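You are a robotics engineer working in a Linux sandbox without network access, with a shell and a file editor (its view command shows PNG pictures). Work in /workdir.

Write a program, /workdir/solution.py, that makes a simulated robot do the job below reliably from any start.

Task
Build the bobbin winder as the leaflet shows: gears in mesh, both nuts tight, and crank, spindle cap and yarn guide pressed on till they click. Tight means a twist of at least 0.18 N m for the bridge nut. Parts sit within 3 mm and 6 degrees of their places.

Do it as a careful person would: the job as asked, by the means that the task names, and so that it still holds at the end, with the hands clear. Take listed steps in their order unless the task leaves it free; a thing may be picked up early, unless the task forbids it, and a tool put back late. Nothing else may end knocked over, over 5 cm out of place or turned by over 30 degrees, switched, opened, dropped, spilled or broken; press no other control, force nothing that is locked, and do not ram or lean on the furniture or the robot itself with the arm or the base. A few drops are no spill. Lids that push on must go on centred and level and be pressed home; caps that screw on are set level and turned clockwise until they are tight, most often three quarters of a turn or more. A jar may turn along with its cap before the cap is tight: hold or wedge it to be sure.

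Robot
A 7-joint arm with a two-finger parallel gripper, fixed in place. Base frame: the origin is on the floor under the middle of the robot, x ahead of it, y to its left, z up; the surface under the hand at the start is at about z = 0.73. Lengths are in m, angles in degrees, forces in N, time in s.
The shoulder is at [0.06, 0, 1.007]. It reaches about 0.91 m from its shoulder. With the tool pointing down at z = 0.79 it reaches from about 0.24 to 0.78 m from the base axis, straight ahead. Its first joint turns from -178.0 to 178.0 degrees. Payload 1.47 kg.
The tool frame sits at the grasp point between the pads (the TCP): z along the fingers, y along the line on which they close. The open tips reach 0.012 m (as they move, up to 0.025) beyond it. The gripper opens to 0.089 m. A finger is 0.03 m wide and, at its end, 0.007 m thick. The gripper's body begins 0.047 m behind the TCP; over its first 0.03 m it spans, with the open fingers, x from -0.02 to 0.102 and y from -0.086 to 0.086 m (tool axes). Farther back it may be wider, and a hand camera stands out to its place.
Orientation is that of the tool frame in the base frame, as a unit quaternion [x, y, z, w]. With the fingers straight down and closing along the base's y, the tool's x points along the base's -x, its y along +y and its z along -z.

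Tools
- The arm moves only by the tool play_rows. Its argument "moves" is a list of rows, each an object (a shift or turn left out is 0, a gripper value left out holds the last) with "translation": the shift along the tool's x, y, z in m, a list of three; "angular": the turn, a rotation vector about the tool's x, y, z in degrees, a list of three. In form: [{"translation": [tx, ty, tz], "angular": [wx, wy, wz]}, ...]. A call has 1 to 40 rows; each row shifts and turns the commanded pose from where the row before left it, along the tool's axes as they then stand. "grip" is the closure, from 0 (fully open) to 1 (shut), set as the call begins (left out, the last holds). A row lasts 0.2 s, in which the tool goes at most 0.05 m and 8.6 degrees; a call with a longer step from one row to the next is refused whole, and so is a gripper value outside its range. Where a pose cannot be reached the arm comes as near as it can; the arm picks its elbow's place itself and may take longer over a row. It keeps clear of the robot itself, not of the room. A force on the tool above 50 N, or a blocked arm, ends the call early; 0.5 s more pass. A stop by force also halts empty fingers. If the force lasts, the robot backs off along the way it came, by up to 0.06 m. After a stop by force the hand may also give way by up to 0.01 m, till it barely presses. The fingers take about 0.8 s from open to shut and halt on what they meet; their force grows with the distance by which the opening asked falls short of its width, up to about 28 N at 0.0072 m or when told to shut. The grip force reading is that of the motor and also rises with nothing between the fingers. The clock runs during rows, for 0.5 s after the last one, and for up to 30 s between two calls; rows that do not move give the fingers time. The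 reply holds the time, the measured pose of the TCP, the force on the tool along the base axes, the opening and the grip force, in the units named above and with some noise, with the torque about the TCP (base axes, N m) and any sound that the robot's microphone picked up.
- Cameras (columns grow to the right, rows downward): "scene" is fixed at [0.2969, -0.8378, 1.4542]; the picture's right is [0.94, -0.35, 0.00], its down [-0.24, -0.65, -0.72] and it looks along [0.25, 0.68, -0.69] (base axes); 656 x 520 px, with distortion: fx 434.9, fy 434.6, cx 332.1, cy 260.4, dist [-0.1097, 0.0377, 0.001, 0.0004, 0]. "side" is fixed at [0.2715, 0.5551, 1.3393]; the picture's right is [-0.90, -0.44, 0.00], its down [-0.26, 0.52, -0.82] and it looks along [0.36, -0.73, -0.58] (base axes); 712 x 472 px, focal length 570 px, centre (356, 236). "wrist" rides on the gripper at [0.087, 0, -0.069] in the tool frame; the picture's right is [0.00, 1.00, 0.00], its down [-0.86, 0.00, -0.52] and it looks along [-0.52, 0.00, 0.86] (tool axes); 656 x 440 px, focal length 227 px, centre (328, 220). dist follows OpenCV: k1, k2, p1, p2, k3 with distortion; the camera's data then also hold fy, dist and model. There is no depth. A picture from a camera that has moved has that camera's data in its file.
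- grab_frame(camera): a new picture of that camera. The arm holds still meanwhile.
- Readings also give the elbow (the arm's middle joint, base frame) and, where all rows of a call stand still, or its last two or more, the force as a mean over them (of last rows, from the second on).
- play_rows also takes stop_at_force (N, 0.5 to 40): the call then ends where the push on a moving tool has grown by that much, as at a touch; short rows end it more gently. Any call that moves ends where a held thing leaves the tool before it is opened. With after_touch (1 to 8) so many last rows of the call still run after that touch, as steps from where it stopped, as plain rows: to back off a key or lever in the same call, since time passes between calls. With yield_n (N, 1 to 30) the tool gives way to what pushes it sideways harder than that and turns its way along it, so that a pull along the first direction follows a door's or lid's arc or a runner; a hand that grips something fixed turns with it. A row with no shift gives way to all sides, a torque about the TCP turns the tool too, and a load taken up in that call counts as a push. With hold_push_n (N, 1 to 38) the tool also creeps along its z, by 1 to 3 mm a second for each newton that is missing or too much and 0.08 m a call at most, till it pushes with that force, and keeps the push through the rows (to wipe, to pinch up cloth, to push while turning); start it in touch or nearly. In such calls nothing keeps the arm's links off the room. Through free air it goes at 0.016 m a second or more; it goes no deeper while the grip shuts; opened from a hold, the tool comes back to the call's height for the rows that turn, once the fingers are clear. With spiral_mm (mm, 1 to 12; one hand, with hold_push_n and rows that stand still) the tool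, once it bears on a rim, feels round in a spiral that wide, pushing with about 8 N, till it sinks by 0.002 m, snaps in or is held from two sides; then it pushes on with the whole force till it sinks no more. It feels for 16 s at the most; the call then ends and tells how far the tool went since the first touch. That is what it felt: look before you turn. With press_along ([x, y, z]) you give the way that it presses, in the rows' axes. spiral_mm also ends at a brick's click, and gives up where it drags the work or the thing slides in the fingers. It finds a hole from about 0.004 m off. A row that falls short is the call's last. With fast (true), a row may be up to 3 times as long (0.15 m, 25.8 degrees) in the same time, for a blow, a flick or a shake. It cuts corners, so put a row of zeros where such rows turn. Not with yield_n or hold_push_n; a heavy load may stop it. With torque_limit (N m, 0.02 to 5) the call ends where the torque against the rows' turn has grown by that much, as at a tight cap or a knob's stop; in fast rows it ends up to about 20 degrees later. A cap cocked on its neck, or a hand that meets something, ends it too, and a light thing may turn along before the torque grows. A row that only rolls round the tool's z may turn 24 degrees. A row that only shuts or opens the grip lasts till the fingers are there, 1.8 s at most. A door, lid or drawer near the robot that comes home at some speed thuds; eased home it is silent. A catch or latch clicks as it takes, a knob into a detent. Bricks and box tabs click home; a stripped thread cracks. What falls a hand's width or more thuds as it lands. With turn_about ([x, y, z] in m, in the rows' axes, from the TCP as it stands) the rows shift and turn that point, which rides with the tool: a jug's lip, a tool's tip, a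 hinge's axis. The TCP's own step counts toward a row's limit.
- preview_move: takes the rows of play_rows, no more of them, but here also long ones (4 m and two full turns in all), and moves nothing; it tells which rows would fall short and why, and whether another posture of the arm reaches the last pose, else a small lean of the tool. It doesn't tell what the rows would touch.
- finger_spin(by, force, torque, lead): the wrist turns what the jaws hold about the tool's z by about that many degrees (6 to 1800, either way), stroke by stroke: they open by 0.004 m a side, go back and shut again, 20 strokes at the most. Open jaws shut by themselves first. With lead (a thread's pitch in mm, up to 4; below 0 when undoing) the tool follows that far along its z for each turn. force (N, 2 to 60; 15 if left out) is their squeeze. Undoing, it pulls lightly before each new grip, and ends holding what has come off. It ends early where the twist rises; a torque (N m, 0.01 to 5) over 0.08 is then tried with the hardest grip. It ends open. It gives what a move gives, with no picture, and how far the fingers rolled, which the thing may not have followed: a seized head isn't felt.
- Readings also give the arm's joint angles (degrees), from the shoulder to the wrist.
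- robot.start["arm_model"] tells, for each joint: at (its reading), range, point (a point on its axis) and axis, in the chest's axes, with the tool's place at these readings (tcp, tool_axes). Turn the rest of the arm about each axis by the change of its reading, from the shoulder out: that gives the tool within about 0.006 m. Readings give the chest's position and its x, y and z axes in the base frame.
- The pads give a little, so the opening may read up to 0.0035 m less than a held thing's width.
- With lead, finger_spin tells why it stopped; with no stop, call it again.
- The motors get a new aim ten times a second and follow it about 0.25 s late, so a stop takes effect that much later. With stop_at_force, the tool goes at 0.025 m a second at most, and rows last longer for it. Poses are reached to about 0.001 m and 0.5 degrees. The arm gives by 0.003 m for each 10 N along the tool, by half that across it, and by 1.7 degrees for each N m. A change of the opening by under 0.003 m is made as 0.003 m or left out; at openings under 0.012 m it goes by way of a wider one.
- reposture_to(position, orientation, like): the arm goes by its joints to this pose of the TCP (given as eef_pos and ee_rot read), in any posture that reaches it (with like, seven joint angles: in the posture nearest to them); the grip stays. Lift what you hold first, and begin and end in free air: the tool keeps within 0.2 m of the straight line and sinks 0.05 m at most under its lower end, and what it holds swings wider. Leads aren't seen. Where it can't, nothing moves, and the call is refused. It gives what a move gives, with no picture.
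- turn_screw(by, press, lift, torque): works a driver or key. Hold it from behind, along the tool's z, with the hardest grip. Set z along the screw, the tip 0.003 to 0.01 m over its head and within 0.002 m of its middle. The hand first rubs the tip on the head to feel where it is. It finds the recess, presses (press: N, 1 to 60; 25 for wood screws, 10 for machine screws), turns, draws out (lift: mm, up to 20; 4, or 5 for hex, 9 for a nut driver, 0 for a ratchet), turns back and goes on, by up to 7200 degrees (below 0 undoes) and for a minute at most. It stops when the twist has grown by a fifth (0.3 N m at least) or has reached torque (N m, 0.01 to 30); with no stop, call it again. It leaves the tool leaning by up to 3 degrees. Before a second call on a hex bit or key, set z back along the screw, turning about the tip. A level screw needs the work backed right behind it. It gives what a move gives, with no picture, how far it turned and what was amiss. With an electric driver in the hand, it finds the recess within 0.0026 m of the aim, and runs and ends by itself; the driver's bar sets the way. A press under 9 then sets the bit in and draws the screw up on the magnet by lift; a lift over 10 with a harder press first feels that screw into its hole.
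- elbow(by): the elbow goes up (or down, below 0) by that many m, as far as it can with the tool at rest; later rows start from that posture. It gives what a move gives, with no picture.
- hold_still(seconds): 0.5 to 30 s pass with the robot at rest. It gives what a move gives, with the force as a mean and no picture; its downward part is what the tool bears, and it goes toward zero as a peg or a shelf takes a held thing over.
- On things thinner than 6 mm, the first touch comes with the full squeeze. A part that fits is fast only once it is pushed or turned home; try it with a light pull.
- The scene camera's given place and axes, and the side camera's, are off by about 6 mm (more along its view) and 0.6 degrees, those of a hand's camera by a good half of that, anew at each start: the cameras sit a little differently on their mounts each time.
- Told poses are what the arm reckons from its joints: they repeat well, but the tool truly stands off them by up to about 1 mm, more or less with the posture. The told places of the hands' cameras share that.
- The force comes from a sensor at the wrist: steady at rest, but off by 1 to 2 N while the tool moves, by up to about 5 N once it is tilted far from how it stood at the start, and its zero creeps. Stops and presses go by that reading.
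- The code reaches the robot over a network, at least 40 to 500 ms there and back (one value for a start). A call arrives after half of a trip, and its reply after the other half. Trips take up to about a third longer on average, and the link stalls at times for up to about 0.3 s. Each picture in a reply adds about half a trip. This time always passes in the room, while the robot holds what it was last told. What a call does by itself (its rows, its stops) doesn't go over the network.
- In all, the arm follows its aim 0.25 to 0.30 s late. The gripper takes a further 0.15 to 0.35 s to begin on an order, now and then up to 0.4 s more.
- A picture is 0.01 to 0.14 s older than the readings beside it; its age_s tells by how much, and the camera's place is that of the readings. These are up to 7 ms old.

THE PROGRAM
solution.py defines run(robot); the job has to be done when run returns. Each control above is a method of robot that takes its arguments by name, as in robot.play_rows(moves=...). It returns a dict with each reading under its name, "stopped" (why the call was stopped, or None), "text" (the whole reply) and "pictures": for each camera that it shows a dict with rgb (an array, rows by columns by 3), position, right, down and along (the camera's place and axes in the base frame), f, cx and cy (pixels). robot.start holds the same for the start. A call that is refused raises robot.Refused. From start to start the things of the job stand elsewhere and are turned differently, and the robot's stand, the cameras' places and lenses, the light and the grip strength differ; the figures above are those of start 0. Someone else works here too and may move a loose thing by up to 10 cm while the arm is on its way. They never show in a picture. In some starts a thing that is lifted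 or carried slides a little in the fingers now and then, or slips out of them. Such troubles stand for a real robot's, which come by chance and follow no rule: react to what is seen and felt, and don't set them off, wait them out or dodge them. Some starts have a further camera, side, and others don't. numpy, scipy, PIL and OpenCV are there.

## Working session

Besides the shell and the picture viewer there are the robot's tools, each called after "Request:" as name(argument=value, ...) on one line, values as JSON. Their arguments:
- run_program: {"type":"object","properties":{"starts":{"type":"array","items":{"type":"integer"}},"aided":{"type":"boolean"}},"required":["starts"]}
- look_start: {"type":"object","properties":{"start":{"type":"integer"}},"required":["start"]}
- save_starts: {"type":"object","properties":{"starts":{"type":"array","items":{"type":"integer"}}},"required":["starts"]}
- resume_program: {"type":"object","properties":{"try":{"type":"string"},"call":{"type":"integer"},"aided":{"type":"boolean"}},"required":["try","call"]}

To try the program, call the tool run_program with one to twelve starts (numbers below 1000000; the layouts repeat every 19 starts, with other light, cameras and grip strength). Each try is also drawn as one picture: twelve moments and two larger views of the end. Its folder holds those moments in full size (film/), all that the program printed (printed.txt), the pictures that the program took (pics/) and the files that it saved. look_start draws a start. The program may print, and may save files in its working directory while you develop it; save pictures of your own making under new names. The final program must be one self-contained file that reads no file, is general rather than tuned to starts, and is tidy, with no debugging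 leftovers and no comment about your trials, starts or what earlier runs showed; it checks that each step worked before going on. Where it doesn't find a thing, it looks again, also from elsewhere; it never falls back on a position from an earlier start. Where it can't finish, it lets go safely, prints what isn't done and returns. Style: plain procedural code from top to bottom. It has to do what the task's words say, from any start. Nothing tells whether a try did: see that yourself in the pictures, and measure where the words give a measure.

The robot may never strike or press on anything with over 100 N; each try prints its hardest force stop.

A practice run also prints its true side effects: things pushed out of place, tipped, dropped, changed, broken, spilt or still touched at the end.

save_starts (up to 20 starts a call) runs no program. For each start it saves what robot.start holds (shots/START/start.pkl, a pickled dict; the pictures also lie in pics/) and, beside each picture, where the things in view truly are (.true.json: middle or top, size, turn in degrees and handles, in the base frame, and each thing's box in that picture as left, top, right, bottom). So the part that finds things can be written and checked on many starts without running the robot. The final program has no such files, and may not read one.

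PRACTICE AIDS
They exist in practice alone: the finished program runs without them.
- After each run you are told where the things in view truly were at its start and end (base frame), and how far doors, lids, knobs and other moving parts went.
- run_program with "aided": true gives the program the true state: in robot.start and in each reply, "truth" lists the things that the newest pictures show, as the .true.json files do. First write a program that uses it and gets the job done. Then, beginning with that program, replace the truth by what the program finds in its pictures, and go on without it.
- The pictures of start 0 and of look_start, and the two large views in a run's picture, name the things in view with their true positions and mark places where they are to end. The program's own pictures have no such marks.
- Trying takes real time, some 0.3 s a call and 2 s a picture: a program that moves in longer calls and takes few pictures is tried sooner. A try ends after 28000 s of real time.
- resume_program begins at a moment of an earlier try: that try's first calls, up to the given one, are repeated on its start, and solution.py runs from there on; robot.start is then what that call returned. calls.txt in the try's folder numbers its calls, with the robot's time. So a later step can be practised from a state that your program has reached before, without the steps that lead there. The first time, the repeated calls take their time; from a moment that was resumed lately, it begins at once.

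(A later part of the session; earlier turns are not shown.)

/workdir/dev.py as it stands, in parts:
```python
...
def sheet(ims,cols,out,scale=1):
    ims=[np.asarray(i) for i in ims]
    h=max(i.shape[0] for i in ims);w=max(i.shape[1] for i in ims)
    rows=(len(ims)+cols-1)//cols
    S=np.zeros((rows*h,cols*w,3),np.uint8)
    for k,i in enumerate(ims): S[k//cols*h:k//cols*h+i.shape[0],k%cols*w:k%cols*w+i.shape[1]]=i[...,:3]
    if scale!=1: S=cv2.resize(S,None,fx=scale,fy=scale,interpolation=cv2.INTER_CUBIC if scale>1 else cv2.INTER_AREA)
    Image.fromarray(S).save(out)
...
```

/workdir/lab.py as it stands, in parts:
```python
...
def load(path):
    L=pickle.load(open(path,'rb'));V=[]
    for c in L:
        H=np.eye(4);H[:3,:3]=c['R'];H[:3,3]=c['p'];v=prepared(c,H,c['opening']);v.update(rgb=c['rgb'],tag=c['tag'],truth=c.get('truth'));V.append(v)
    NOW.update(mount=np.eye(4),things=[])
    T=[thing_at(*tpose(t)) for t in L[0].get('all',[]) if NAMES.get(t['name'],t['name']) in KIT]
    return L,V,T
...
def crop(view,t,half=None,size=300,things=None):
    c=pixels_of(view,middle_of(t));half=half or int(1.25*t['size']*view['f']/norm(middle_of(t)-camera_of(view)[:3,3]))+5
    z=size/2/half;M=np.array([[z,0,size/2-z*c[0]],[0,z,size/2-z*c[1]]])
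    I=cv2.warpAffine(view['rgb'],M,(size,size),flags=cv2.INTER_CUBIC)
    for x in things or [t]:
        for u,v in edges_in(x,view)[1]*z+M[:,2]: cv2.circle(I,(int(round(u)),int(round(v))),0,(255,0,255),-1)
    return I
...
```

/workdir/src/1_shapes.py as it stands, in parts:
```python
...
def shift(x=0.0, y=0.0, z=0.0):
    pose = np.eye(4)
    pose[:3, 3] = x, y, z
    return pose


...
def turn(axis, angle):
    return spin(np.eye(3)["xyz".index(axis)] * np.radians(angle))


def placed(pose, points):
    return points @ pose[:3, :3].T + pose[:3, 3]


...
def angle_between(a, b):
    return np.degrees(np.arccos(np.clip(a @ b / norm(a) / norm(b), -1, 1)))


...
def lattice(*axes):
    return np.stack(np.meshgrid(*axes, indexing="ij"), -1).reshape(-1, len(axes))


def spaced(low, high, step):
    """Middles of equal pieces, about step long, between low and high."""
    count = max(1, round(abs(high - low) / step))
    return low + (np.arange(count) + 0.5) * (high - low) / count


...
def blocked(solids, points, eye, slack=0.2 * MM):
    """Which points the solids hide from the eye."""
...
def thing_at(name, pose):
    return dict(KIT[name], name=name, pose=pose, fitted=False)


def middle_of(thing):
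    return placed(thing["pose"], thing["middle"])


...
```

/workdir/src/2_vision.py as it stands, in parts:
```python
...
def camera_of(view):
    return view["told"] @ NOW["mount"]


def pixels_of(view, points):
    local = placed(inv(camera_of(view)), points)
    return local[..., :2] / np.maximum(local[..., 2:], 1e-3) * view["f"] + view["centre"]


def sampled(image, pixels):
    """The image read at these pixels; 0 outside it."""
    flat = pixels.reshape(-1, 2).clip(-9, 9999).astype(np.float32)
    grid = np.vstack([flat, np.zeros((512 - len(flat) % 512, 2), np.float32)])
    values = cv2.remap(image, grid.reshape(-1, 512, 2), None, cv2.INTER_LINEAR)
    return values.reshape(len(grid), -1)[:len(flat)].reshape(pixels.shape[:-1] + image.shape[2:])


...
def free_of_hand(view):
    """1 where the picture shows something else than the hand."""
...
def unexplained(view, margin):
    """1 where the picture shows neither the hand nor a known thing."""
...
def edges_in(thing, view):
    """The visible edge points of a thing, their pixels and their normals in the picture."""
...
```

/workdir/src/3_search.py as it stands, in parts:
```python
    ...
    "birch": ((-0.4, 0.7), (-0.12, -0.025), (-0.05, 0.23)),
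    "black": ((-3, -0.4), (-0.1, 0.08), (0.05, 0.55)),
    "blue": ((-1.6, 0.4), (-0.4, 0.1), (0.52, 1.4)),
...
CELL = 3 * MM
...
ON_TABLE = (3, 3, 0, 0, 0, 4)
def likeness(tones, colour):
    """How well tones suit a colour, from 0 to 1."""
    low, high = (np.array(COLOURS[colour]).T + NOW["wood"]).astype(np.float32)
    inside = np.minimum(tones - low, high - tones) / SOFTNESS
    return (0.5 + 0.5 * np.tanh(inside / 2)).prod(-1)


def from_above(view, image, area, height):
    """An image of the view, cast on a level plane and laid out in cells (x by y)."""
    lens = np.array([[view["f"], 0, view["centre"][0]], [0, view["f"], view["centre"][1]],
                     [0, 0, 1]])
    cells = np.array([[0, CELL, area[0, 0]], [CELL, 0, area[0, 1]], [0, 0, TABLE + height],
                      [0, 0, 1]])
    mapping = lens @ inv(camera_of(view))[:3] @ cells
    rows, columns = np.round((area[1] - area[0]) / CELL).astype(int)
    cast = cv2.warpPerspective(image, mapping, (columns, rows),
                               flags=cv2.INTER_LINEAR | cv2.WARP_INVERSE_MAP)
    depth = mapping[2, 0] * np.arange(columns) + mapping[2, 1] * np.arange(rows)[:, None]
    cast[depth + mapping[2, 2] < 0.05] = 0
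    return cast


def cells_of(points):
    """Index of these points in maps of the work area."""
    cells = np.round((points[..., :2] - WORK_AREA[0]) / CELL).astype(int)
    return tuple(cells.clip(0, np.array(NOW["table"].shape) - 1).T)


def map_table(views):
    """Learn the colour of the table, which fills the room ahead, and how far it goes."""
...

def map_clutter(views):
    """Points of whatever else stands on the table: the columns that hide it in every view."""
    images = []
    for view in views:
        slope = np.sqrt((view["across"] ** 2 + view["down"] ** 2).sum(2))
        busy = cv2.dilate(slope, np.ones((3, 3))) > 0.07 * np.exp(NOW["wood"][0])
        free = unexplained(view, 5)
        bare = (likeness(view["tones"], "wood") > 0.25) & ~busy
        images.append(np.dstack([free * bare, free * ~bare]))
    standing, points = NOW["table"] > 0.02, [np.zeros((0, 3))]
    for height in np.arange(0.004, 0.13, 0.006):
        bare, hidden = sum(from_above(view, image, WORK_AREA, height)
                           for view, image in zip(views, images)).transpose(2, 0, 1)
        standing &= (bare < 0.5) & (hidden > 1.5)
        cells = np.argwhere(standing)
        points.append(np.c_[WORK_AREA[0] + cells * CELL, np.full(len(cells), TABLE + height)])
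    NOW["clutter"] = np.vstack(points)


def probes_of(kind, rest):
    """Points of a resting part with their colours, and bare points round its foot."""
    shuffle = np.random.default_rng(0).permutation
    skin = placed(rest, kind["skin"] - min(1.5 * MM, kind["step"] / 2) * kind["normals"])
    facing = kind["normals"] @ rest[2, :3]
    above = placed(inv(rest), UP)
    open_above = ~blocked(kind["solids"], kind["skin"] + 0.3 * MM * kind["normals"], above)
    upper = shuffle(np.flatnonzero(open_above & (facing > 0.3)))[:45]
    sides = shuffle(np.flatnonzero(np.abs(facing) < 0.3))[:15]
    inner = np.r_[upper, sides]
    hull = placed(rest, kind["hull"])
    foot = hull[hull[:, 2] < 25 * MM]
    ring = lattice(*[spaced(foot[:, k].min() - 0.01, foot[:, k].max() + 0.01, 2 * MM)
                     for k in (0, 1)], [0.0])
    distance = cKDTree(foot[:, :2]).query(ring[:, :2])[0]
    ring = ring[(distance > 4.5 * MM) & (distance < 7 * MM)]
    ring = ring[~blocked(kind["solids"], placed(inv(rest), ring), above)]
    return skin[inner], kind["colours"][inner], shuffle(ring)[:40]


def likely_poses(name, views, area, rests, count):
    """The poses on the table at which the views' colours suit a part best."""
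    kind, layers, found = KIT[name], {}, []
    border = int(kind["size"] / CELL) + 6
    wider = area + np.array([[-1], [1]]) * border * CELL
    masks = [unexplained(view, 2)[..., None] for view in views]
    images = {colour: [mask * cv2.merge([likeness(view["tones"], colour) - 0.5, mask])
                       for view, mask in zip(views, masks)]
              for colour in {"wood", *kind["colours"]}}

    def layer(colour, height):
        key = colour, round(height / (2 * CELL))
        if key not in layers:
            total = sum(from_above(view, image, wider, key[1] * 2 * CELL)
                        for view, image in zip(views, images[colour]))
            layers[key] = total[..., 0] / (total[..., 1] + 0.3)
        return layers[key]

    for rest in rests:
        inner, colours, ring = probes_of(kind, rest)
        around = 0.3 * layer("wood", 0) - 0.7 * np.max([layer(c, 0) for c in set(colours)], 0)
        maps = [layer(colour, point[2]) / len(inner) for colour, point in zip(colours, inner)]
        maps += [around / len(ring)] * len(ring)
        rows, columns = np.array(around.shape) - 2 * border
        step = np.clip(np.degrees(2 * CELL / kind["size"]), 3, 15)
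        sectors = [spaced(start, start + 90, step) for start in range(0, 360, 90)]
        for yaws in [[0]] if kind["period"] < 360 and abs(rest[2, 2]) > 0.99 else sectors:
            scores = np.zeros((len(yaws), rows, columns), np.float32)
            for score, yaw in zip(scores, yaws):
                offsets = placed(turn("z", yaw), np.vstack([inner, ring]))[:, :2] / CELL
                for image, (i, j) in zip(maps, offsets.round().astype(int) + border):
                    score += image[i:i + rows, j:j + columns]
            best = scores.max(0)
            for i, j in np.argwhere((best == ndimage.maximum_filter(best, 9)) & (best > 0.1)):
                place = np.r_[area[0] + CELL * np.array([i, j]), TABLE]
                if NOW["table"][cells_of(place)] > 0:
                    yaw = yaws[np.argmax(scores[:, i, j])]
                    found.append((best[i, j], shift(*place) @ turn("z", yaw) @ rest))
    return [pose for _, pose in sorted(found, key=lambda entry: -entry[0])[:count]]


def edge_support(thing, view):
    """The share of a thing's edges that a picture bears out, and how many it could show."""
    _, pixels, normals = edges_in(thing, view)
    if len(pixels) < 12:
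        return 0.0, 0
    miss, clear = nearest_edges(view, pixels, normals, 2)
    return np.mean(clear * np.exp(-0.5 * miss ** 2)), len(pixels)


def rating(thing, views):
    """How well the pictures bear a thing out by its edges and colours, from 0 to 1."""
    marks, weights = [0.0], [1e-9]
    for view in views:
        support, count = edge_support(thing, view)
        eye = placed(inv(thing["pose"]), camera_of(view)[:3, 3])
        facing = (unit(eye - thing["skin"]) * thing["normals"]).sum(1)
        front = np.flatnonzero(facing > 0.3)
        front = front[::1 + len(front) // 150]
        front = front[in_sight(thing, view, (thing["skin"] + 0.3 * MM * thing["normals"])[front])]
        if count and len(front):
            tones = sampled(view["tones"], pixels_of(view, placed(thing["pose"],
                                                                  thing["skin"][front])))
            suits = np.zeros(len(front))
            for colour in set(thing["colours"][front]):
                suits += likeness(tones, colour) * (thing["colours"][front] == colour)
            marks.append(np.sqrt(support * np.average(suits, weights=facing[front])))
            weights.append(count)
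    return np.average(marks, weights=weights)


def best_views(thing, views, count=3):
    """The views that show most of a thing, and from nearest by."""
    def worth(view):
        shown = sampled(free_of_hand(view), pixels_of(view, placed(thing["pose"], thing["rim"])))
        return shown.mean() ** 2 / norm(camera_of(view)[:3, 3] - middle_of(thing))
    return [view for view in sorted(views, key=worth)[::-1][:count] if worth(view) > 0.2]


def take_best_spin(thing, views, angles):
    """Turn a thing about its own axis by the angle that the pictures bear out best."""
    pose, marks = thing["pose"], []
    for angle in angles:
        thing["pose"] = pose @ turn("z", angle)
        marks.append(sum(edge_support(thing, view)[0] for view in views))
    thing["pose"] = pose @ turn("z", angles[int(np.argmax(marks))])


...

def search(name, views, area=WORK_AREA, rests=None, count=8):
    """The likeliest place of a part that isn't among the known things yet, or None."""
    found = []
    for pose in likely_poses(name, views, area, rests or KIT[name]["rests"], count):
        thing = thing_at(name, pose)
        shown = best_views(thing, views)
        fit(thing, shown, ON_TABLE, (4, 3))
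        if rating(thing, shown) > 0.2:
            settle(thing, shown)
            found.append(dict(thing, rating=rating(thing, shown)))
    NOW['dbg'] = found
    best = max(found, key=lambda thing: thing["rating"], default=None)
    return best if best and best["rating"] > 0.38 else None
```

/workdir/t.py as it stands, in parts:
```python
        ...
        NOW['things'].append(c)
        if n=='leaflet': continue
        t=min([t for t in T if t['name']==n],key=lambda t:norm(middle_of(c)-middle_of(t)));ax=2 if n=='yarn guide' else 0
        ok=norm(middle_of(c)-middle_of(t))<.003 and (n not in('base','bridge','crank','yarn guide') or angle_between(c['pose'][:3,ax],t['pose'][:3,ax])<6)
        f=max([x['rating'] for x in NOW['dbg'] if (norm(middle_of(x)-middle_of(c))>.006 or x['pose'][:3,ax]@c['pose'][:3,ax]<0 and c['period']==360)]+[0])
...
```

View /workdir/v/a.png

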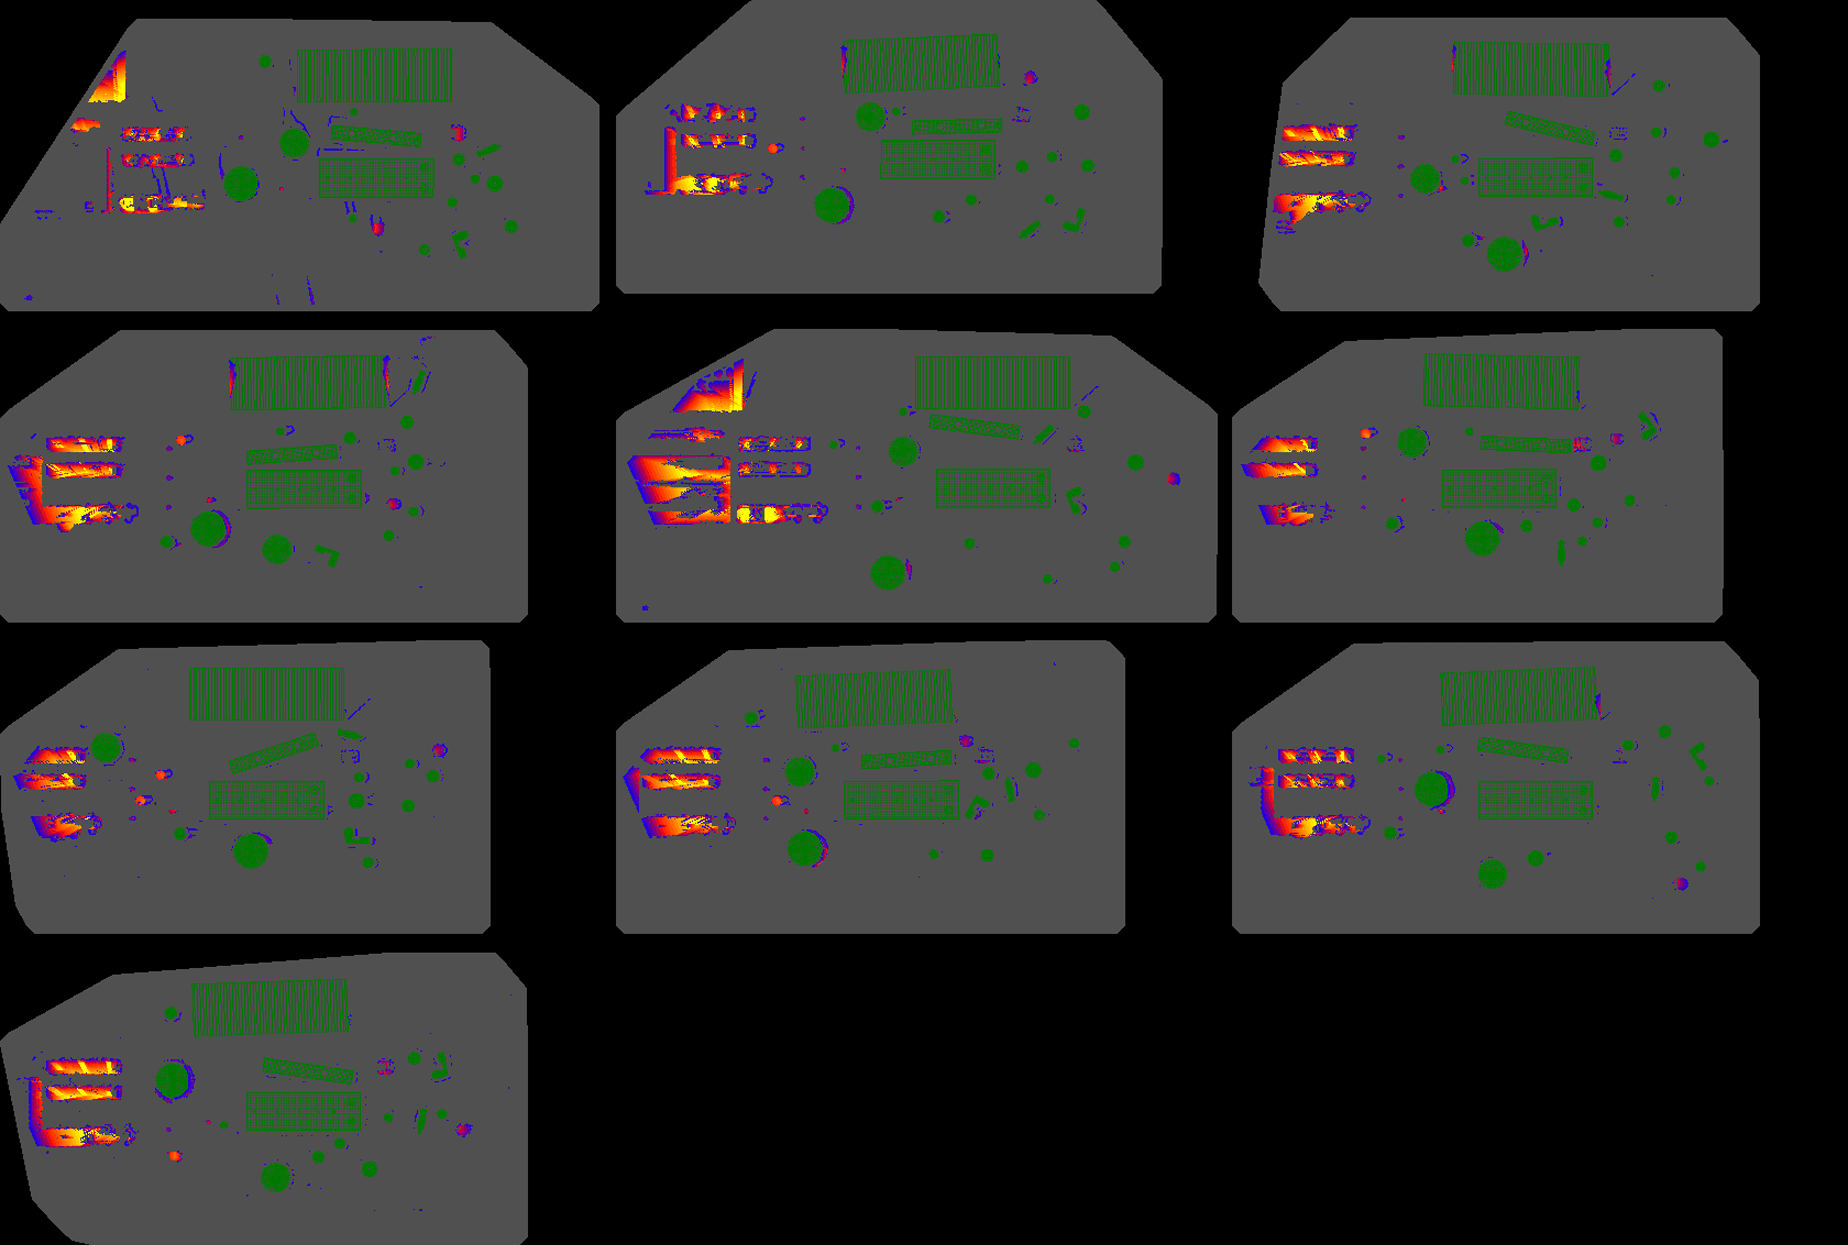

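```bash
cd /workdir && python - <<'E'
s=open('src/3_search.py').read()
s=s.replace('"black": ((-3, -0.4), (-0.1, 0.08), (0.05, 0.55))','"black": ((-3, -0.22), (-0.1, 0.08), (0.08, 0.55))')
s=s.replace("""            best = scores.max(0)
""","""            best = scores.max(0) * (np.max(filled, 0) > 0)
""").replace("""            scores = np.zeros((len(yaws), rows, columns), np.float32)
            for score, yaw in zip(scores, yaws):
                offsets = placed(turn("z", yaw), np.vstack([inner, ring]))[:, :2] / CELL
                for image, (i, j) in zip(maps, offsets.round().astype(int) + border):
                    score += image[i:i + rows, j:j + columns]
            best = scores.max(0) * (np.max(filled, 0) > 0)
""","""            scores = np.array([gathered(maps, inner, yaw) for yaw in yaws])
            scores += np.array([gathered([around] * len(ring), ring, yaw) for yaw in yaws]).clip(
                None, 2 * scores + 0.1)
            best = scores.max(0)
""").replace("""        maps = [layer(colour, point[2]) / len(inner) for colour, point in zip(colours, inner)]
        maps += [around / len(ring)] * len(ring)
        rows, columns = np.array(around.shape) - 2 * border
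""","""        maps = [layer(colour, point[2]) for colour, point in zip(colours, inner)]
""").replace("""    for rest in rests:
        inner, colours, ring""","""    def gathered(maps, points, yaw):
        rows, columns = np.array(maps[0].shape) - 2 * border
        offsets = (placed(turn("z", yaw), points)[:, :2] / CELL).round().astype(int) + border
        total = np.zeros((rows, columns), np.float32)
        for image, (i, j) in zip(maps, offsets):
            total += image[i:i + rows, j:j + columns]
        return total / len(maps)

    for rest in rests:
        inner, colours, ring""")
s=s.replace("""        if rating(thing, shown) > 0.2:
""","""        if rating(thing, shown) > 0.2 and not any(overlap(thing, known) for known in NOW["things"]):
""")
s=s.replace('''def search(name''','''def overlap(a, b):
    """Whether two things would stand in each other's place."""
    if norm(middle_of(a) - middle_of(b)) > a["size"] + b["size"]:
        return False
    small, big = [placed(thing["pose"], thing["skin"])
                  for thing in sorted((a, b), key=lambda thing: thing["size"])]
    return np.mean(cKDTree(big).query(small)[0] < 3 * MM) > 0.4


def search(name''')
open('src/3_search.py','w').write(s)
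E
cat > t2.py <<'E'
from lab import *
CAL=pickle.load(open('cal.pkl','rb'))
ims=[]
for s,n in ((22,'yarn guide'),(23,'large gear'),(25,'spacer'),(26,'yarn guide')):
    L,V,T=load(f'runs/016_start{s}/log.pkl');V=V[:9]
    NOW['mount']=CAL[s][0];T=[thing_at(*x) for x in CAL[s][1]];map_table(V)
    NOW['things']=[search('leaflet',V)]
    c=search(n,V,rests=KIT[n]['rests'][:1]);t=[t for t in T if t['name']==n][0]
    print([(round(x['rating'],2),middle_of(x)[:2].round(3)) for x in NOW['dbg']],middle_of(t),rating(t,best_views(t,V)))
    B=best_views(t,V)*3
    ims+=[crop(v,t) for v in B[:3]]+[crop(v,c or t) for v in B[:2]]
sheet(ims,5,'v/a.png')
E
python t2.py
```

```text
[(np.float64(0.55), array([ 0.853, -0.302])), (np.float64(0.33), array([ 0.83 , -0.293])), (np.float64(0.49), array([0.823, 0.2  ])), (np.float64(0.51), array([0.843, 0.2  ])), (np.float64(0.31), array([0.786, 0.701])), (np.float64(0.46), array([0.829, 0.2  ])), (np.float64(0.51), array([0.809, 0.2  ])), (np.float64(0.46), array([0.787, 0.721]))] [ 0.8638 -0.3074  0.7385] 0.44911830098648625
[(np.float64(0.44), array([0.334, 0.096]))] [0.3384 0.094  0.7685] 0.6455671479219427
[(np.float64(0.3), array([0.205, 0.192])), (np.float64(0.33), array([0.205, 0.216])), (np.float64(0.74), array([0.632, 0.401])), (np.float64(0.78), array([0.562, 0.456])), (np.float64(0.34), array([0.676, 0.632])), (np.float64(0.25), array([0.608, 0.765])), (np.float64(0.23), array([ 0.204, -0.146]))] [0.562  0.4557 0.749 ] 0.7695345339031714
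[(np.float64(0.76), array([ 0.593, -0.235])), (np.float64(0.57), array([ 0.582, -0.237])), (np.float64(0.76), array([ 0.593, -0.235])), (np.float64(0.57), array([ 0.582, -0.237])), (np.float64(0.28), array([ 0.997, -0.407])), (np.float64(0.29), array([ 0.997, -0.388])), (np.float64(0.29), array([ 0.997, -0.434])), (np.float64(0.36), array([0.811, 0.333]))] [ 0.5932 -0.2351  0.7385] 0.48328917721644044
```

View /workdir/v/a.png

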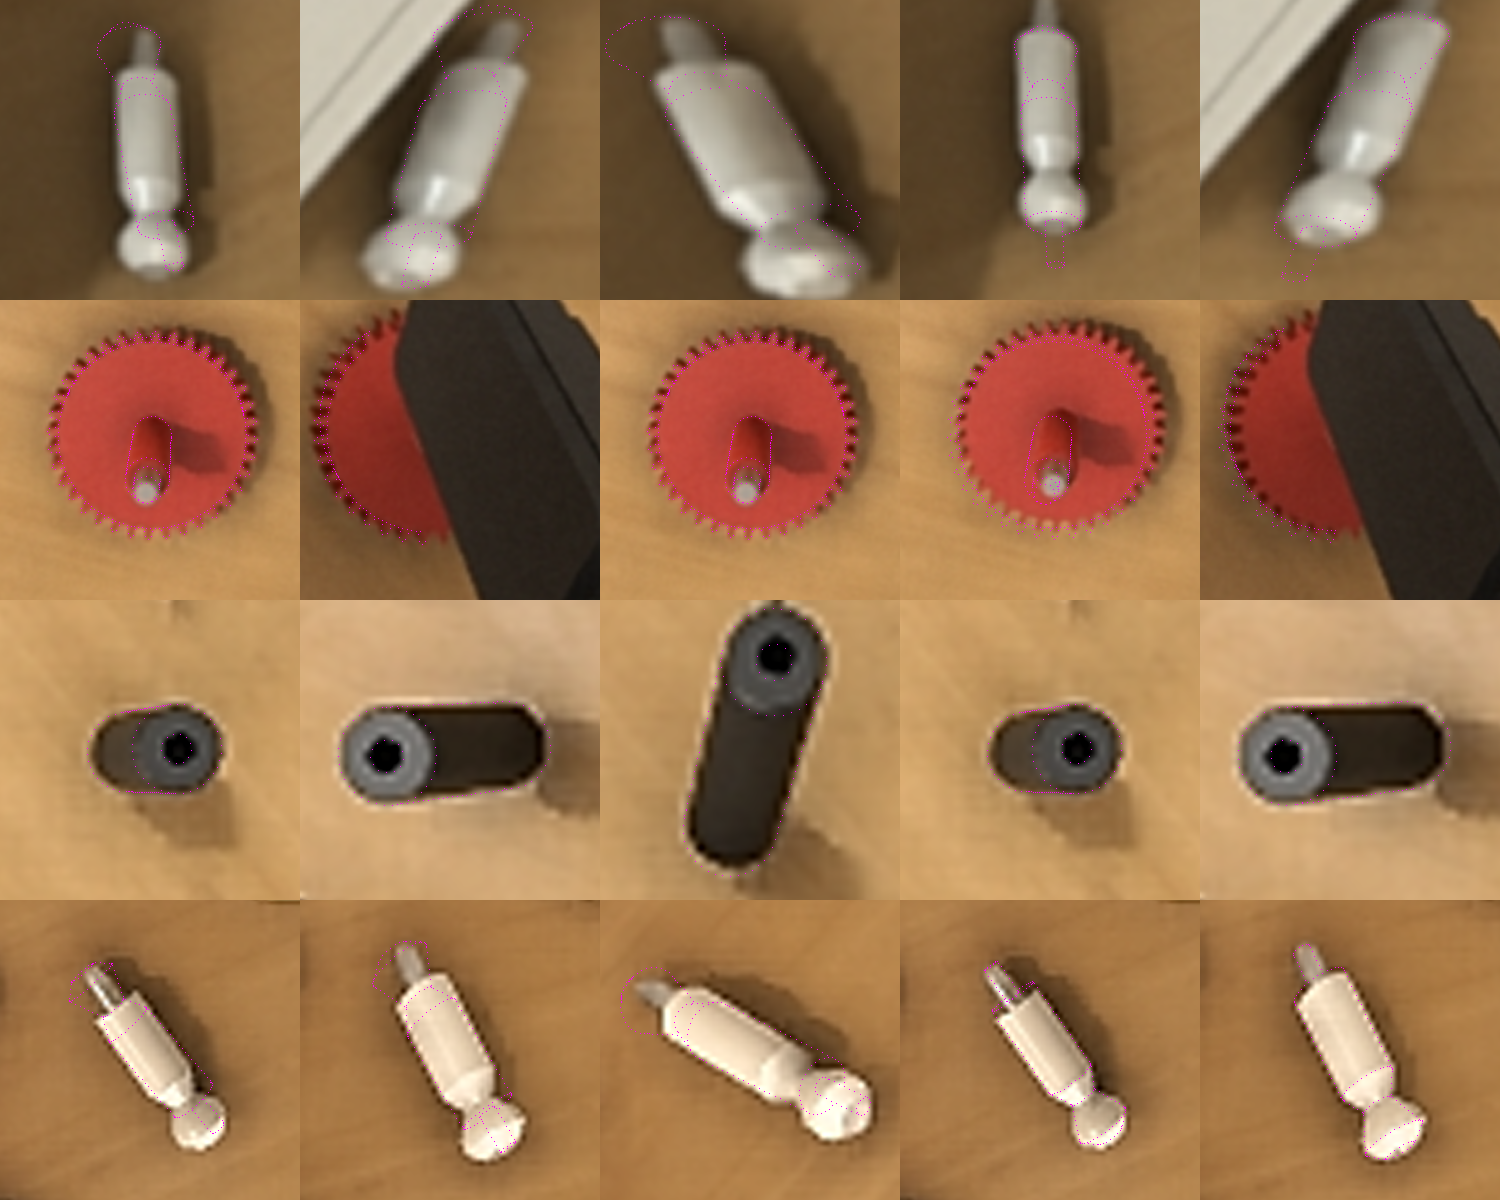

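```bash
cd /workdir && python - <<'E'
s=open('src/3_search.py').read()
a=s.index('def take_best_spin');b=s.index('def overlap')
s=s[:a]+'''def snap_to_edges(thing, views, poses, offsets):
    """Give a thing that one of the poses, moved by one of the offsets, with most edges under it."""
    marks = np.zeros((len(poses), len(offsets)))
    for mark, pose in zip(marks, poses):
        thing["pose"] = pose
        for view in views:
            points, _, normals = edges_in(thing, view)
            every = slice(None, None, 1 + len(points) // 250)
            pixels = pixels_of(view, points[every] + offsets[:, None])
            slope = norm(sampled(view["across"], pixels) * normals[every, :1]
                         + sampled(view["down"], pixels) * normals[every, 1:], axis=-1)
            mark += (slope / (slope + 15)).sum(1) / (slope.shape[1] + 10)
    pose, offset = np.unravel_index(np.argmax(marks), marks.shape)
    thing["pose"] = shift(*offsets[offset]) @ poses[pose]


def settle(thing, views, play=ON_TABLE, within=6 * MM):
    """Fit a thing whose place is roughly known; a gear's teeth may stand anyhow."""
    spins = np.arange(0, thing["period"], 2.5) if 0 < thing["period"] < 360 else [0]
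    span = np.linspace(-within, within, 11)
    snap_to_edges(thing, views[:2], [thing["pose"] @ turn("z", angle) for angle in spins],
                  lattice(span, span, [0]))
    fit(thing, views, play, (3, 2, 1.5, 1.5))


'''+s[b:]
s=s.replace('''def map_clutter(views):
''','''def close_off(leaflet):
    """No part lies under the leaflet: its stand is there."""
    under = np.zeros(NOW["table"].shape, bool)
    under[cells_of(placed(leaflet["pose"], leaflet["hull"]))] = True
    NOW["table"] = np.minimum(NOW["table"], ndimage.distance_transform_edt(~under) * CELL - 0.01)


def map_clutter(views):
''')
open('src/3_search.py','w').write(s)
s=open('t.py').read()
s=s.replace("if n=='leaflet': continue","if n=='leaflet': close_off(c);continue").replace("angle_between(c['pose'][:3,ax],t['pose'][:3,ax])<6","min(angle_between(c['pose'][:3,ax],t['pose'][:3,ax]*q) for q in (1,-1 if ax else 1))<6")
open('t.py','w').write(s)
E
export OMP_NUM_THREADS=1 OPENBLAS_NUM_THREADS=1; (python t.py 19 20 21 22 23 & python t.py 24 25 26 27 28; wait)
```

```text
24 23 baase 0.75/0.54 brdge 0.78/0.69 laear 0.63/0.00 doear 0.68/0.33 spear 0.57/0.00 crank 0.59/0.58 WRONG 1103 yaide 0.75/0.55 bobin 0.81/0.30 spcer 0.83/0.81 spcer 0.81/0.41 drlar 0.81/0.30 teisc 0.80/0.44 nunut 0.76/0.74 nunut 0.74/0.49 teght 0.69/0.45 spcap 0.80/0.00
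25 23 baase 0.78/0.56 brdge 0.80/0.71 laear 0.65/0.00 doear 0.66/0.31 spear 0.56/0.00 crank 0.68/0.67 WRONG 960 yaide 0.71/0.55 bobin 0.77/0.36 spcer 0.78/0.74 spcer 0.74/0.37 drlar 0.76/0.32 teisc 0.80/0.50 nunut 0.74/0.65 nunut 0.65/0.51 teght 0.71/0.44 spcap 0.76/0.00
26 23 baase 0.76/0.56 brdge 0.77/0.68 laear 0.67/0.00 doear 0.69/0.31 spear 0.63/0.00 crank 0.62/0.31 yaide 0.76/0.57 bobin 0.76/0.00 spcer 0.85/0.82 spcer 0.82/0.41 drlar 0.81/0.35 teisc 0.79/0.49 nunut 0.76/0.75 nunut 0.75/0.48 teght 0.72/0.37 spcap 0.77/0.00
27 22 baase 0.75/0.54 brdge 0.75/0.67 laear 0.65/0.00 doear 0.67/0.48 spear 0.55/0.00 crank 0.64/0.37 yaide 0.79/0.57 bobin 0.79/0.28 spcer 0.80/0.74 spcer 0.74/0.41 drlar 0.83/0.00 teisc 0.75/0.57 nunut 0.77/0.75 nunut 0.75/0.57 teght 0.72/0.36 spcap 0.73/0.00
28 21 baase 0.73/0.54 brdge 0.80/0.72 laear 0.61/0.00 doear 0.72/0.30 spear 0.59/0.00 crank 0.54/0.37 yaide 0.79/0.59 bobin 0.81/0.00 spcer 0.84/0.79 spcer 0.79/0.34 drlar 0.79/0.00 teisc 0.76/0.53 nunut 0.76/0.76 nunut 0.76/0.59 teght 0.67/0.32 spcap 0.76/0.00
19 23 baase 0.68/0.49 brdge 0.79/0.71 laear 0.57/0.00 doear 0.60/0.33 spear 0.50/0.00 crank 0.55/0.29 yaide 0.70/0.57 bobin 0.77/0.34 spcer 0.73/0.71 spcer 0.71/0.00 drlar 0.78/0.00 teisc 0.75/0.44 nunut 0.73/0.72 nunut 0.72/0.49 teght 0.61/0.28 spcap 0.73/0.00
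20 23 baase 0.68/0.49 brdge 0.69/0.62 laear 0.61/0.00 doear 0.61/0.33 spear 0.57/0.00 crank 0.52/0.28 yaide 0.75/0.53 bobin 0.76/0.29 spcer 0.80/0.70 spcer 0.70/0.38 drlar 0.77/0.00 teisc 0.78/0.54 nunut 0.78/0.68 nunut 0.68/0.53 teght 0.68/0.32 spcap 0.72/0.00
21 23 baase 0.75/0.55 brdge 0.75/0.67 laear 0.66/0.00 doear 0.58/0.49 spear 0.60/0.00 crank 0.62/0.42 yaide 0.68/0.51 WRONG 1 bobin 0.77/0.24 spcer 0.81/0.80 spcer 0.80/0.30 drlar 0.80/0.00 teisc 0.79/0.53 nunut 0.77/0.70 nunut 0.70/0.59 teght 0.76/0.37 spcap 0.72/0.00
22 22 baase 0.74/0.53 brdge 0.80/0.71 laear 0.60/0.00 doear 0.66/0.39 spear 0.54/0.00 crank 0.59/0.36 yaide 0.70/0.57 WRONG 1 bobin 0.77/0.33 spcer 0.78/0.69 spcer 0.69/0.31 drlar 0.80/0.00 teisc 0.76/0.54 nunut 0.76/0.74 nunut 0.74/0.45 teght 0.73/0.37 spcap 0.72/0.00
23 22 baase 0.75/0.56 brdge 0.42/0.40 WRONG 962 laear 0.65/0.00 doear 0.64/0.34 spear 0.59/0.00 crank 0.66/0.29 yaide 0.75/0.51 bobin 0.73/0.32 spcer 0.78/0.00 spacer MISSING drlar 0.82/0.40 teisc 0.70/0.47 nunut 0.71/0.57 nunut 0.57/0.46 teght 0.76/0.44 spcap 0.73/0.00
```

```bash
cd /workdir && cat > t2.py <<'E'
from lab import *
CAL=pickle.load(open('cal.pkl','rb'))
ims=[]
for s,n in ((24,'crank'),(23,'bridge'),(23,'spacer')):
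    L,V,T=load(f'runs/016_start{s}/log.pkl');V=V[:9]
    NOW['mount']=CAL[s][0];T=[thing_at(*x) for x in CAL[s][1]];map_table(V)
    NOW['things']=[search('leaflet',V)];close_off(NOW['things'][0])
    c=search(n,V,rests=KIT[n]['rests'][:2 if n=='crank' else 1]);t=max([t for t in T if t['name']==n],key=lambda t:t['pose'][0,3])
    print([(round(float(x['rating']),2),middle_of(x)[:2].round(3)) for x in NOW['dbg']],middle_of(t),rating(t,best_views(t,V)),NOW['table'][cells_of(middle_of(t))])
    ims+=[crop(v,t) for v in (best_views(t,V)*3)[:3]]+[crop(v,c or t) for v in (best_views(c,V)*2)[:2]]
sheet(ims,5,'v/a.png')
E
python t2.py
```

```text
[(0.58, array([ 0.734, -0.285])), (0.32, array([ 0.735, -0.296])), (0.33, array([ 0.739, -0.298])), (0.41, array([ 0.199, -0.112])), (0.59, array([0.619, 0.812])), (0.51, array([0.64 , 0.801])), (0.24, array([0.509, 0.709])), (0.3, array([ 0.205, -0.118]))] [ 0.7342 -0.2855  0.7411] 0.5688349944445372 0.17553975315279471
[(0.37, array([0.224, 0.483])), (0.38, array([0.223, 0.534])), (0.42, array([0.222, 0.675])), (0.39, array([0.223, 0.588])), (0.4, array([0.222, 0.613])), (0.39, array([0.223, 0.596]))] [ 0.7328 -0.1395  0.735 ] 0.65686062586906 0.038
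[(0.78, array([0.773, 0.055]))] [0.7735 0.0557 0.749 ] 0.763824997212941 0.027107950630558944
```

View /workdir/v/a.png

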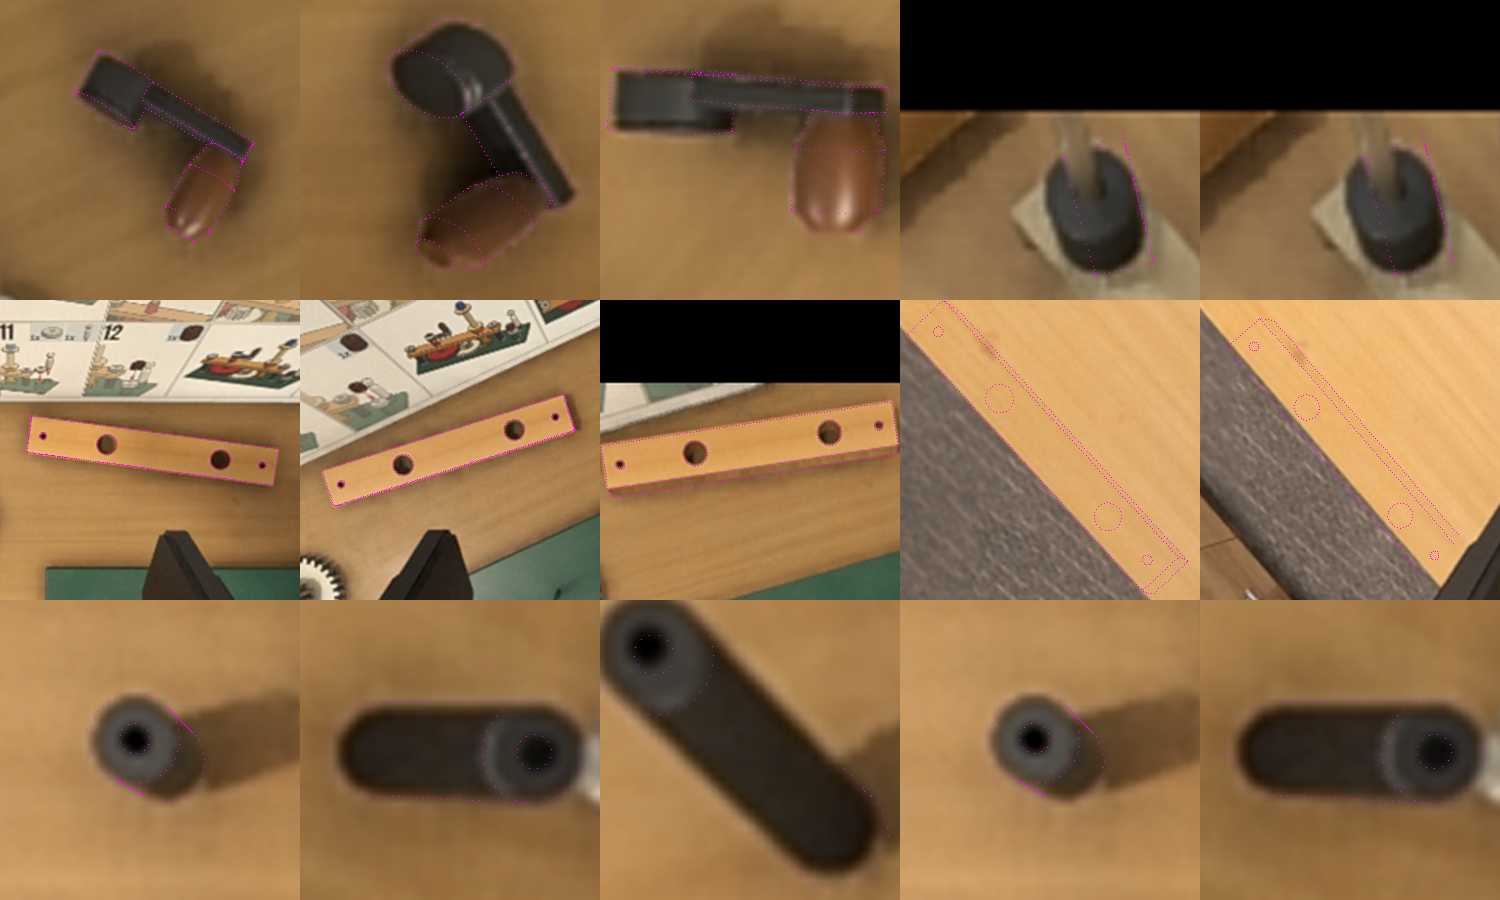

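```bash
cd /workdir && python - <<'E'
s=open('src/3_search.py').read()
a=s.index('def probes_of');b=s.index('def edge_support')
s=s[:a]+'''def probes_of(kind, rest):
    """Points on a resting part with their colours, points on its edges, and points round it."""
    shuffle = np.random.default_rng(0).permutation
    above = placed(inv(rest), UP)
    facing = kind["normals"] @ rest[2, :3]
    covered = blocked(kind["solids"], kind["skin"] + 0.3 * MM * kind["normals"], above)
    inner = np.r_[shuffle(np.flatnonzero(~covered & (facing > 0.3)))[:40],
                  shuffle(np.flatnonzero(np.abs(facing) < 0.3))[:20]]
    skin = placed(rest, (kind["skin"] - 1.5 * MM * kind["normals"])[inner])
    rim = placed(rest, shuffle(kind["rim"][~blocked(kind["solids"], kind["rim"], above)])[:40])
    hull = placed(rest, kind["hull"])
    foot = hull[hull[:, 2] < 25 * MM]
    ring = lattice(*[spaced(foot[:, k].min() - 0.01, foot[:, k].max() + 0.01, 2 * MM)
                     for k in (0, 1)], [0.0])
    distance = cKDTree(foot[:, :2]).query(ring[:, :2])[0]
    ring = ring[(distance > 4.5 * MM) & (distance < 7 * MM)]
    ring = ring[~blocked(kind["solids"], placed(inv(rest), ring), above)]
    return skin, kind["colours"][inner], rim, shuffle(ring)[:40]


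def likely_poses(name, views, area, rests, count):
    """The poses on the table at which the views' colours and edges suit a part best."""
    kind, layers, found = KIT[name], {}, []
    border = int(kind["size"] / CELL) + 6
    wider = area + np.array([[-1], [1]]) * border * CELL
    masks = [unexplained(view, 2) for view in views]
    looks = {colour: [likeness(view["tones"], colour) for view in views]
             for colour in {"wood", *kind["colours"]}}
    looks["edge"] = [np.tanh(0.5 * busyness(view) ** 2) for view in views]
    images = {look: [cv2.merge([(image - 0.5) * mask, mask]) for image, mask in zip(shown, masks)]
              for look, shown in looks.items()}

    def layer(look, height):
        key = look, round(height / (2 * CELL))
        if key not in layers:
            total = sum(from_above(view, image, wider, key[1] * 2 * CELL)
                        for view, image in zip(views, images[look]))
            layers[key] = total[..., 0] / (total[..., 1] + 0.3)
        return layers[key]

    def gathered(maps, points, yaws):
        rows, columns = np.array(maps[0].shape) - 2 * border
        totals = np.zeros((len(yaws), rows, columns), np.float32)
        for total, yaw in zip(totals, yaws):
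            offsets = (placed(turn("z", yaw), points)[:, :2] / CELL).round().astype(int) + border
            for image, (i, j) in zip(maps, offsets):
                total += image[i:i + rows, j:j + columns]
        return totals / len(maps)

    step = np.clip(np.degrees(2 * CELL / kind["size"]), 3, 15)
    sectors = [spaced(start, start + 90, step) for start in range(0, 360, 90)]
    for rest in rests:
        skin, colours, rim, ring = probes_of(kind, rest)
        around = 0.4 * layer("wood", 0) - 0.6 * np.max([layer(c, 0) for c in set(colours)], 0)
        for yaws in [[0]] if kind["period"] < 360 and abs(rest[2, 2]) > 0.99 else sectors:
            inside = gathered([layer(c, z) for c, z in zip(colours, skin[:, 2])], skin, yaws)
            outline = (gathered([layer("edge", z) for z in rim[:, 2]], rim, yaws) / 2
                       + gathered([around] * len(ring), ring, yaws))
            scores = inside + np.minimum(outline, 2 * inside + 0.3)
            best = scores.max(0)
            for i, j in np.argwhere((best == ndimage.maximum_filter(best, 9)) & (best > 0.1)):
                place = np.r_[area[0] + CELL * np.array([i, j]), TABLE]
                if NOW["table"][cells_of(place)] > 0.015:
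                    yaw = yaws[np.argmax(scores[:, i, j])]
                    found.append((best[i, j], shift(*place) @ turn("z", yaw) @ rest))
    return [pose for _, pose in sorted(found, key=lambda entry: -entry[0])[:count]]


'''+s[b:]
s=s.replace('''        slope = np.sqrt((view["across"] ** 2 + view["down"] ** 2).sum(2))
        busy = cv2.dilate(slope, np.ones((3, 3))) > 0.07 * np.exp(NOW["wood"][0])
        free = unexplained(view, 5)
        bare = (likeness(view["tones"], "wood") > 0.25) & ~busy
''','''        free = unexplained(view, 5)
        bare = (likeness(view["tones"], "wood") > 0.25) & (busyness(view) < 1)
''').replace('''def from_above''','''def busyness(view):
    """Over 1 where the picture has an edge, under 1 where it is as calm as the wood's grain."""
    slope = np.sqrt((view["across"] ** 2 + view["down"] ** 2).sum(2))
    return cv2.dilate(slope, np.ones((3, 3))) / float(0.07 * np.exp(NOW["wood"][0]))


def from_above''')
s=s.replace("ndimage.distance_transform_edt(~under) * CELL - 0.01)","ndimage.distance_transform_edt(~under) * CELL)")
a=s.index('def best_views');b=s.index('def snap_to_edges')
s=s[:a]+'''def share_shown(thing, view):
    return sampled(free_of_hand(view), pixels_of(view, placed(thing["pose"], thing["hull"]))).mean()


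def best_views(thing, views, count=3):
    """The views that show most of a thing, and from nearest by."""
    def worth(view):
        return share_shown(thing, view) ** 2 / norm(camera_of(view)[:3, 3] - middle_of(thing))
    return [view for view in sorted(views, key=worth)[::-1][:count] if worth(view) > 0.2]


'''+s[b:]
s=s.replace("""    return np.average(marks, weights=weights)
""","""    shown = sum(share_shown(thing, view) for view in views)
    return np.average(marks, weights=weights) * min(1, shown / 0.8)
""").replace("rests=None, count=8","rests=None, count=10")
open('src/3_search.py','w').write(s)
E
export OMP_NUM_THREADS=1 OPENBLAS_NUM_THREADS=1; (python t.py 19 20 21 22 23 & python t.py 24 25 26 27 28; wait)
```

```text
24 31 baase 0.75/0.54 brdge 0.78/0.69 laear 0.63/0.00 doear 0.67/0.00 spear 0.57/0.00 crank 0.58/0.33 yaide 0.75/0.55 bobin 0.81/0.27 spcer 0.83/0.81 spcer 0.81/0.40 drlar 0.81/0.30 teisc 0.80/0.44 nunut 0.76/0.74 nunut 0.74/0.42 teght 0.69/0.46 spcap 0.80/0.00
25 29 baase 0.78/0.56 brdge 0.80/0.71 laear 0.65/0.00 doear 0.66/0.35 spear 0.56/0.00 crank 0.67/0.44 yaide 0.71/0.55 bobin 0.77/0.32 spcer 0.78/0.74 spcer 0.74/0.37 drlar 0.76/0.32 teisc 0.80/0.50 nunut 0.74/0.65 nunut 0.65/0.50 teght 0.71/0.31 spcap 0.76/0.00
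26 29 baase 0.76/0.56 brdge 0.77/0.68 laear 0.67/0.00 doear 0.69/0.30 spear 0.63/0.00 crank 0.62/0.37 yaide 0.76/0.57 bobin 0.76/0.00 spcer 0.85/0.82 spcer 0.82/0.41 drlar 0.81/0.00 teisc 0.79/0.45 nunut 0.76/0.75 nunut 0.75/0.36 teght 0.72/0.37 spcap 0.77/0.00
27 26 baase 0.76/0.54 brdge 0.75/0.67 laear 0.65/0.00 doear 0.67/0.00 spear 0.55/0.26 crank 0.64/0.36 yaide 0.79/0.62 bobin 0.79/0.00 spcer 0.80/0.74 spcer 0.74/0.42 drlar 0.83/0.00 teisc 0.75/0.57 nunut 0.77/0.75 nunut 0.75/0.57 teght 0.72/0.32 spcap 0.73/0.00
28 25 baase 0.73/0.54 brdge 0.80/0.72 laear 0.61/0.00 doear 0.72/0.00 spear 0.59/0.00 crank 0.54/0.34 yaide 0.79/0.64 bobin 0.81/0.23 spcer 0.84/0.79 spcer 0.79/0.43 drlar 0.79/0.00 teisc 0.76/0.47 nunut 0.76/0.76 nunut 0.76/0.38 teght 0.67/0.32 spcap 0.76/0.00
19 31 baase 0.68/0.49 brdge 0.79/0.71 laear 0.57/0.00 doear 0.60/0.32 spear 0.50/0.00 crank 0.55/0.35 yaide 0.70/0.57 bobin 0.77/0.00 spcer 0.74/0.71 spcer 0.71/0.41 drlar 0.78/0.00 teisc 0.75/0.44 nunut 0.73/0.72 nunut 0.72/0.49 teght 0.61/0.28 spcap 0.73/0.00
20 30 baase 0.68/0.49 brdge 0.69/0.62 laear 0.61/0.00 doear 0.61/0.00 spear 0.57/0.00 crank 0.52/0.31 yaide 0.75/0.53 bobin 0.76/0.00 spcer 0.80/0.70 spcer 0.70/0.41 drlar 0.77/0.00 teisc 0.78/0.54 nunut 0.78/0.68 nunut 0.68/0.40 teght 0.68/0.25 spcap 0.73/0.00
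21 30 baase 0.75/0.55 brdge 0.75/0.67 laear 0.66/0.00 doear 0.58/0.49 spear 0.60/0.00 crank 0.62/0.39 yaide 0.68/0.51 WRONG 1 bobin 0.77/0.00 spcer 0.81/0.80 spcer 0.80/0.41 drlar 0.80/0.00 teisc 0.79/0.47 nunut 0.77/0.70 nunut 0.70/0.48 teght 0.76/0.37 spcap 0.72/0.00
22 27 baase 0.74/0.53 brdge 0.80/0.71 laear 0.60/0.00 doear 0.67/0.00 spear 0.54/0.00 crank 0.59/0.35 yaide 0.70/0.57 WRONG 1 bobin 0.77/0.34 spcer 0.78/0.69 spcer 0.69/0.39 drlar 0.80/0.00 teisc 0.76/0.53 nunut 0.76/0.74 nunut 0.74/0.45 teght 0.73/0.37 spcap 0.72/0.00
23 25 baase 0.75/0.56 brdge 0.66/0.59 laear 0.65/0.00 doear 0.64/0.35 spear 0.59/0.00 crank 0.66/0.38 yaide 0.75/0.51 bobin 0.73/0.22 spcer 0.78/0.75 spcer 0.75/0.40 drlar 0.82/0.00 teisc 0.70/0.47 nunut 0.71/0.57 nunut 0.57/0.40 teght 0.76/0.36 spcap 0.73/0.00
```

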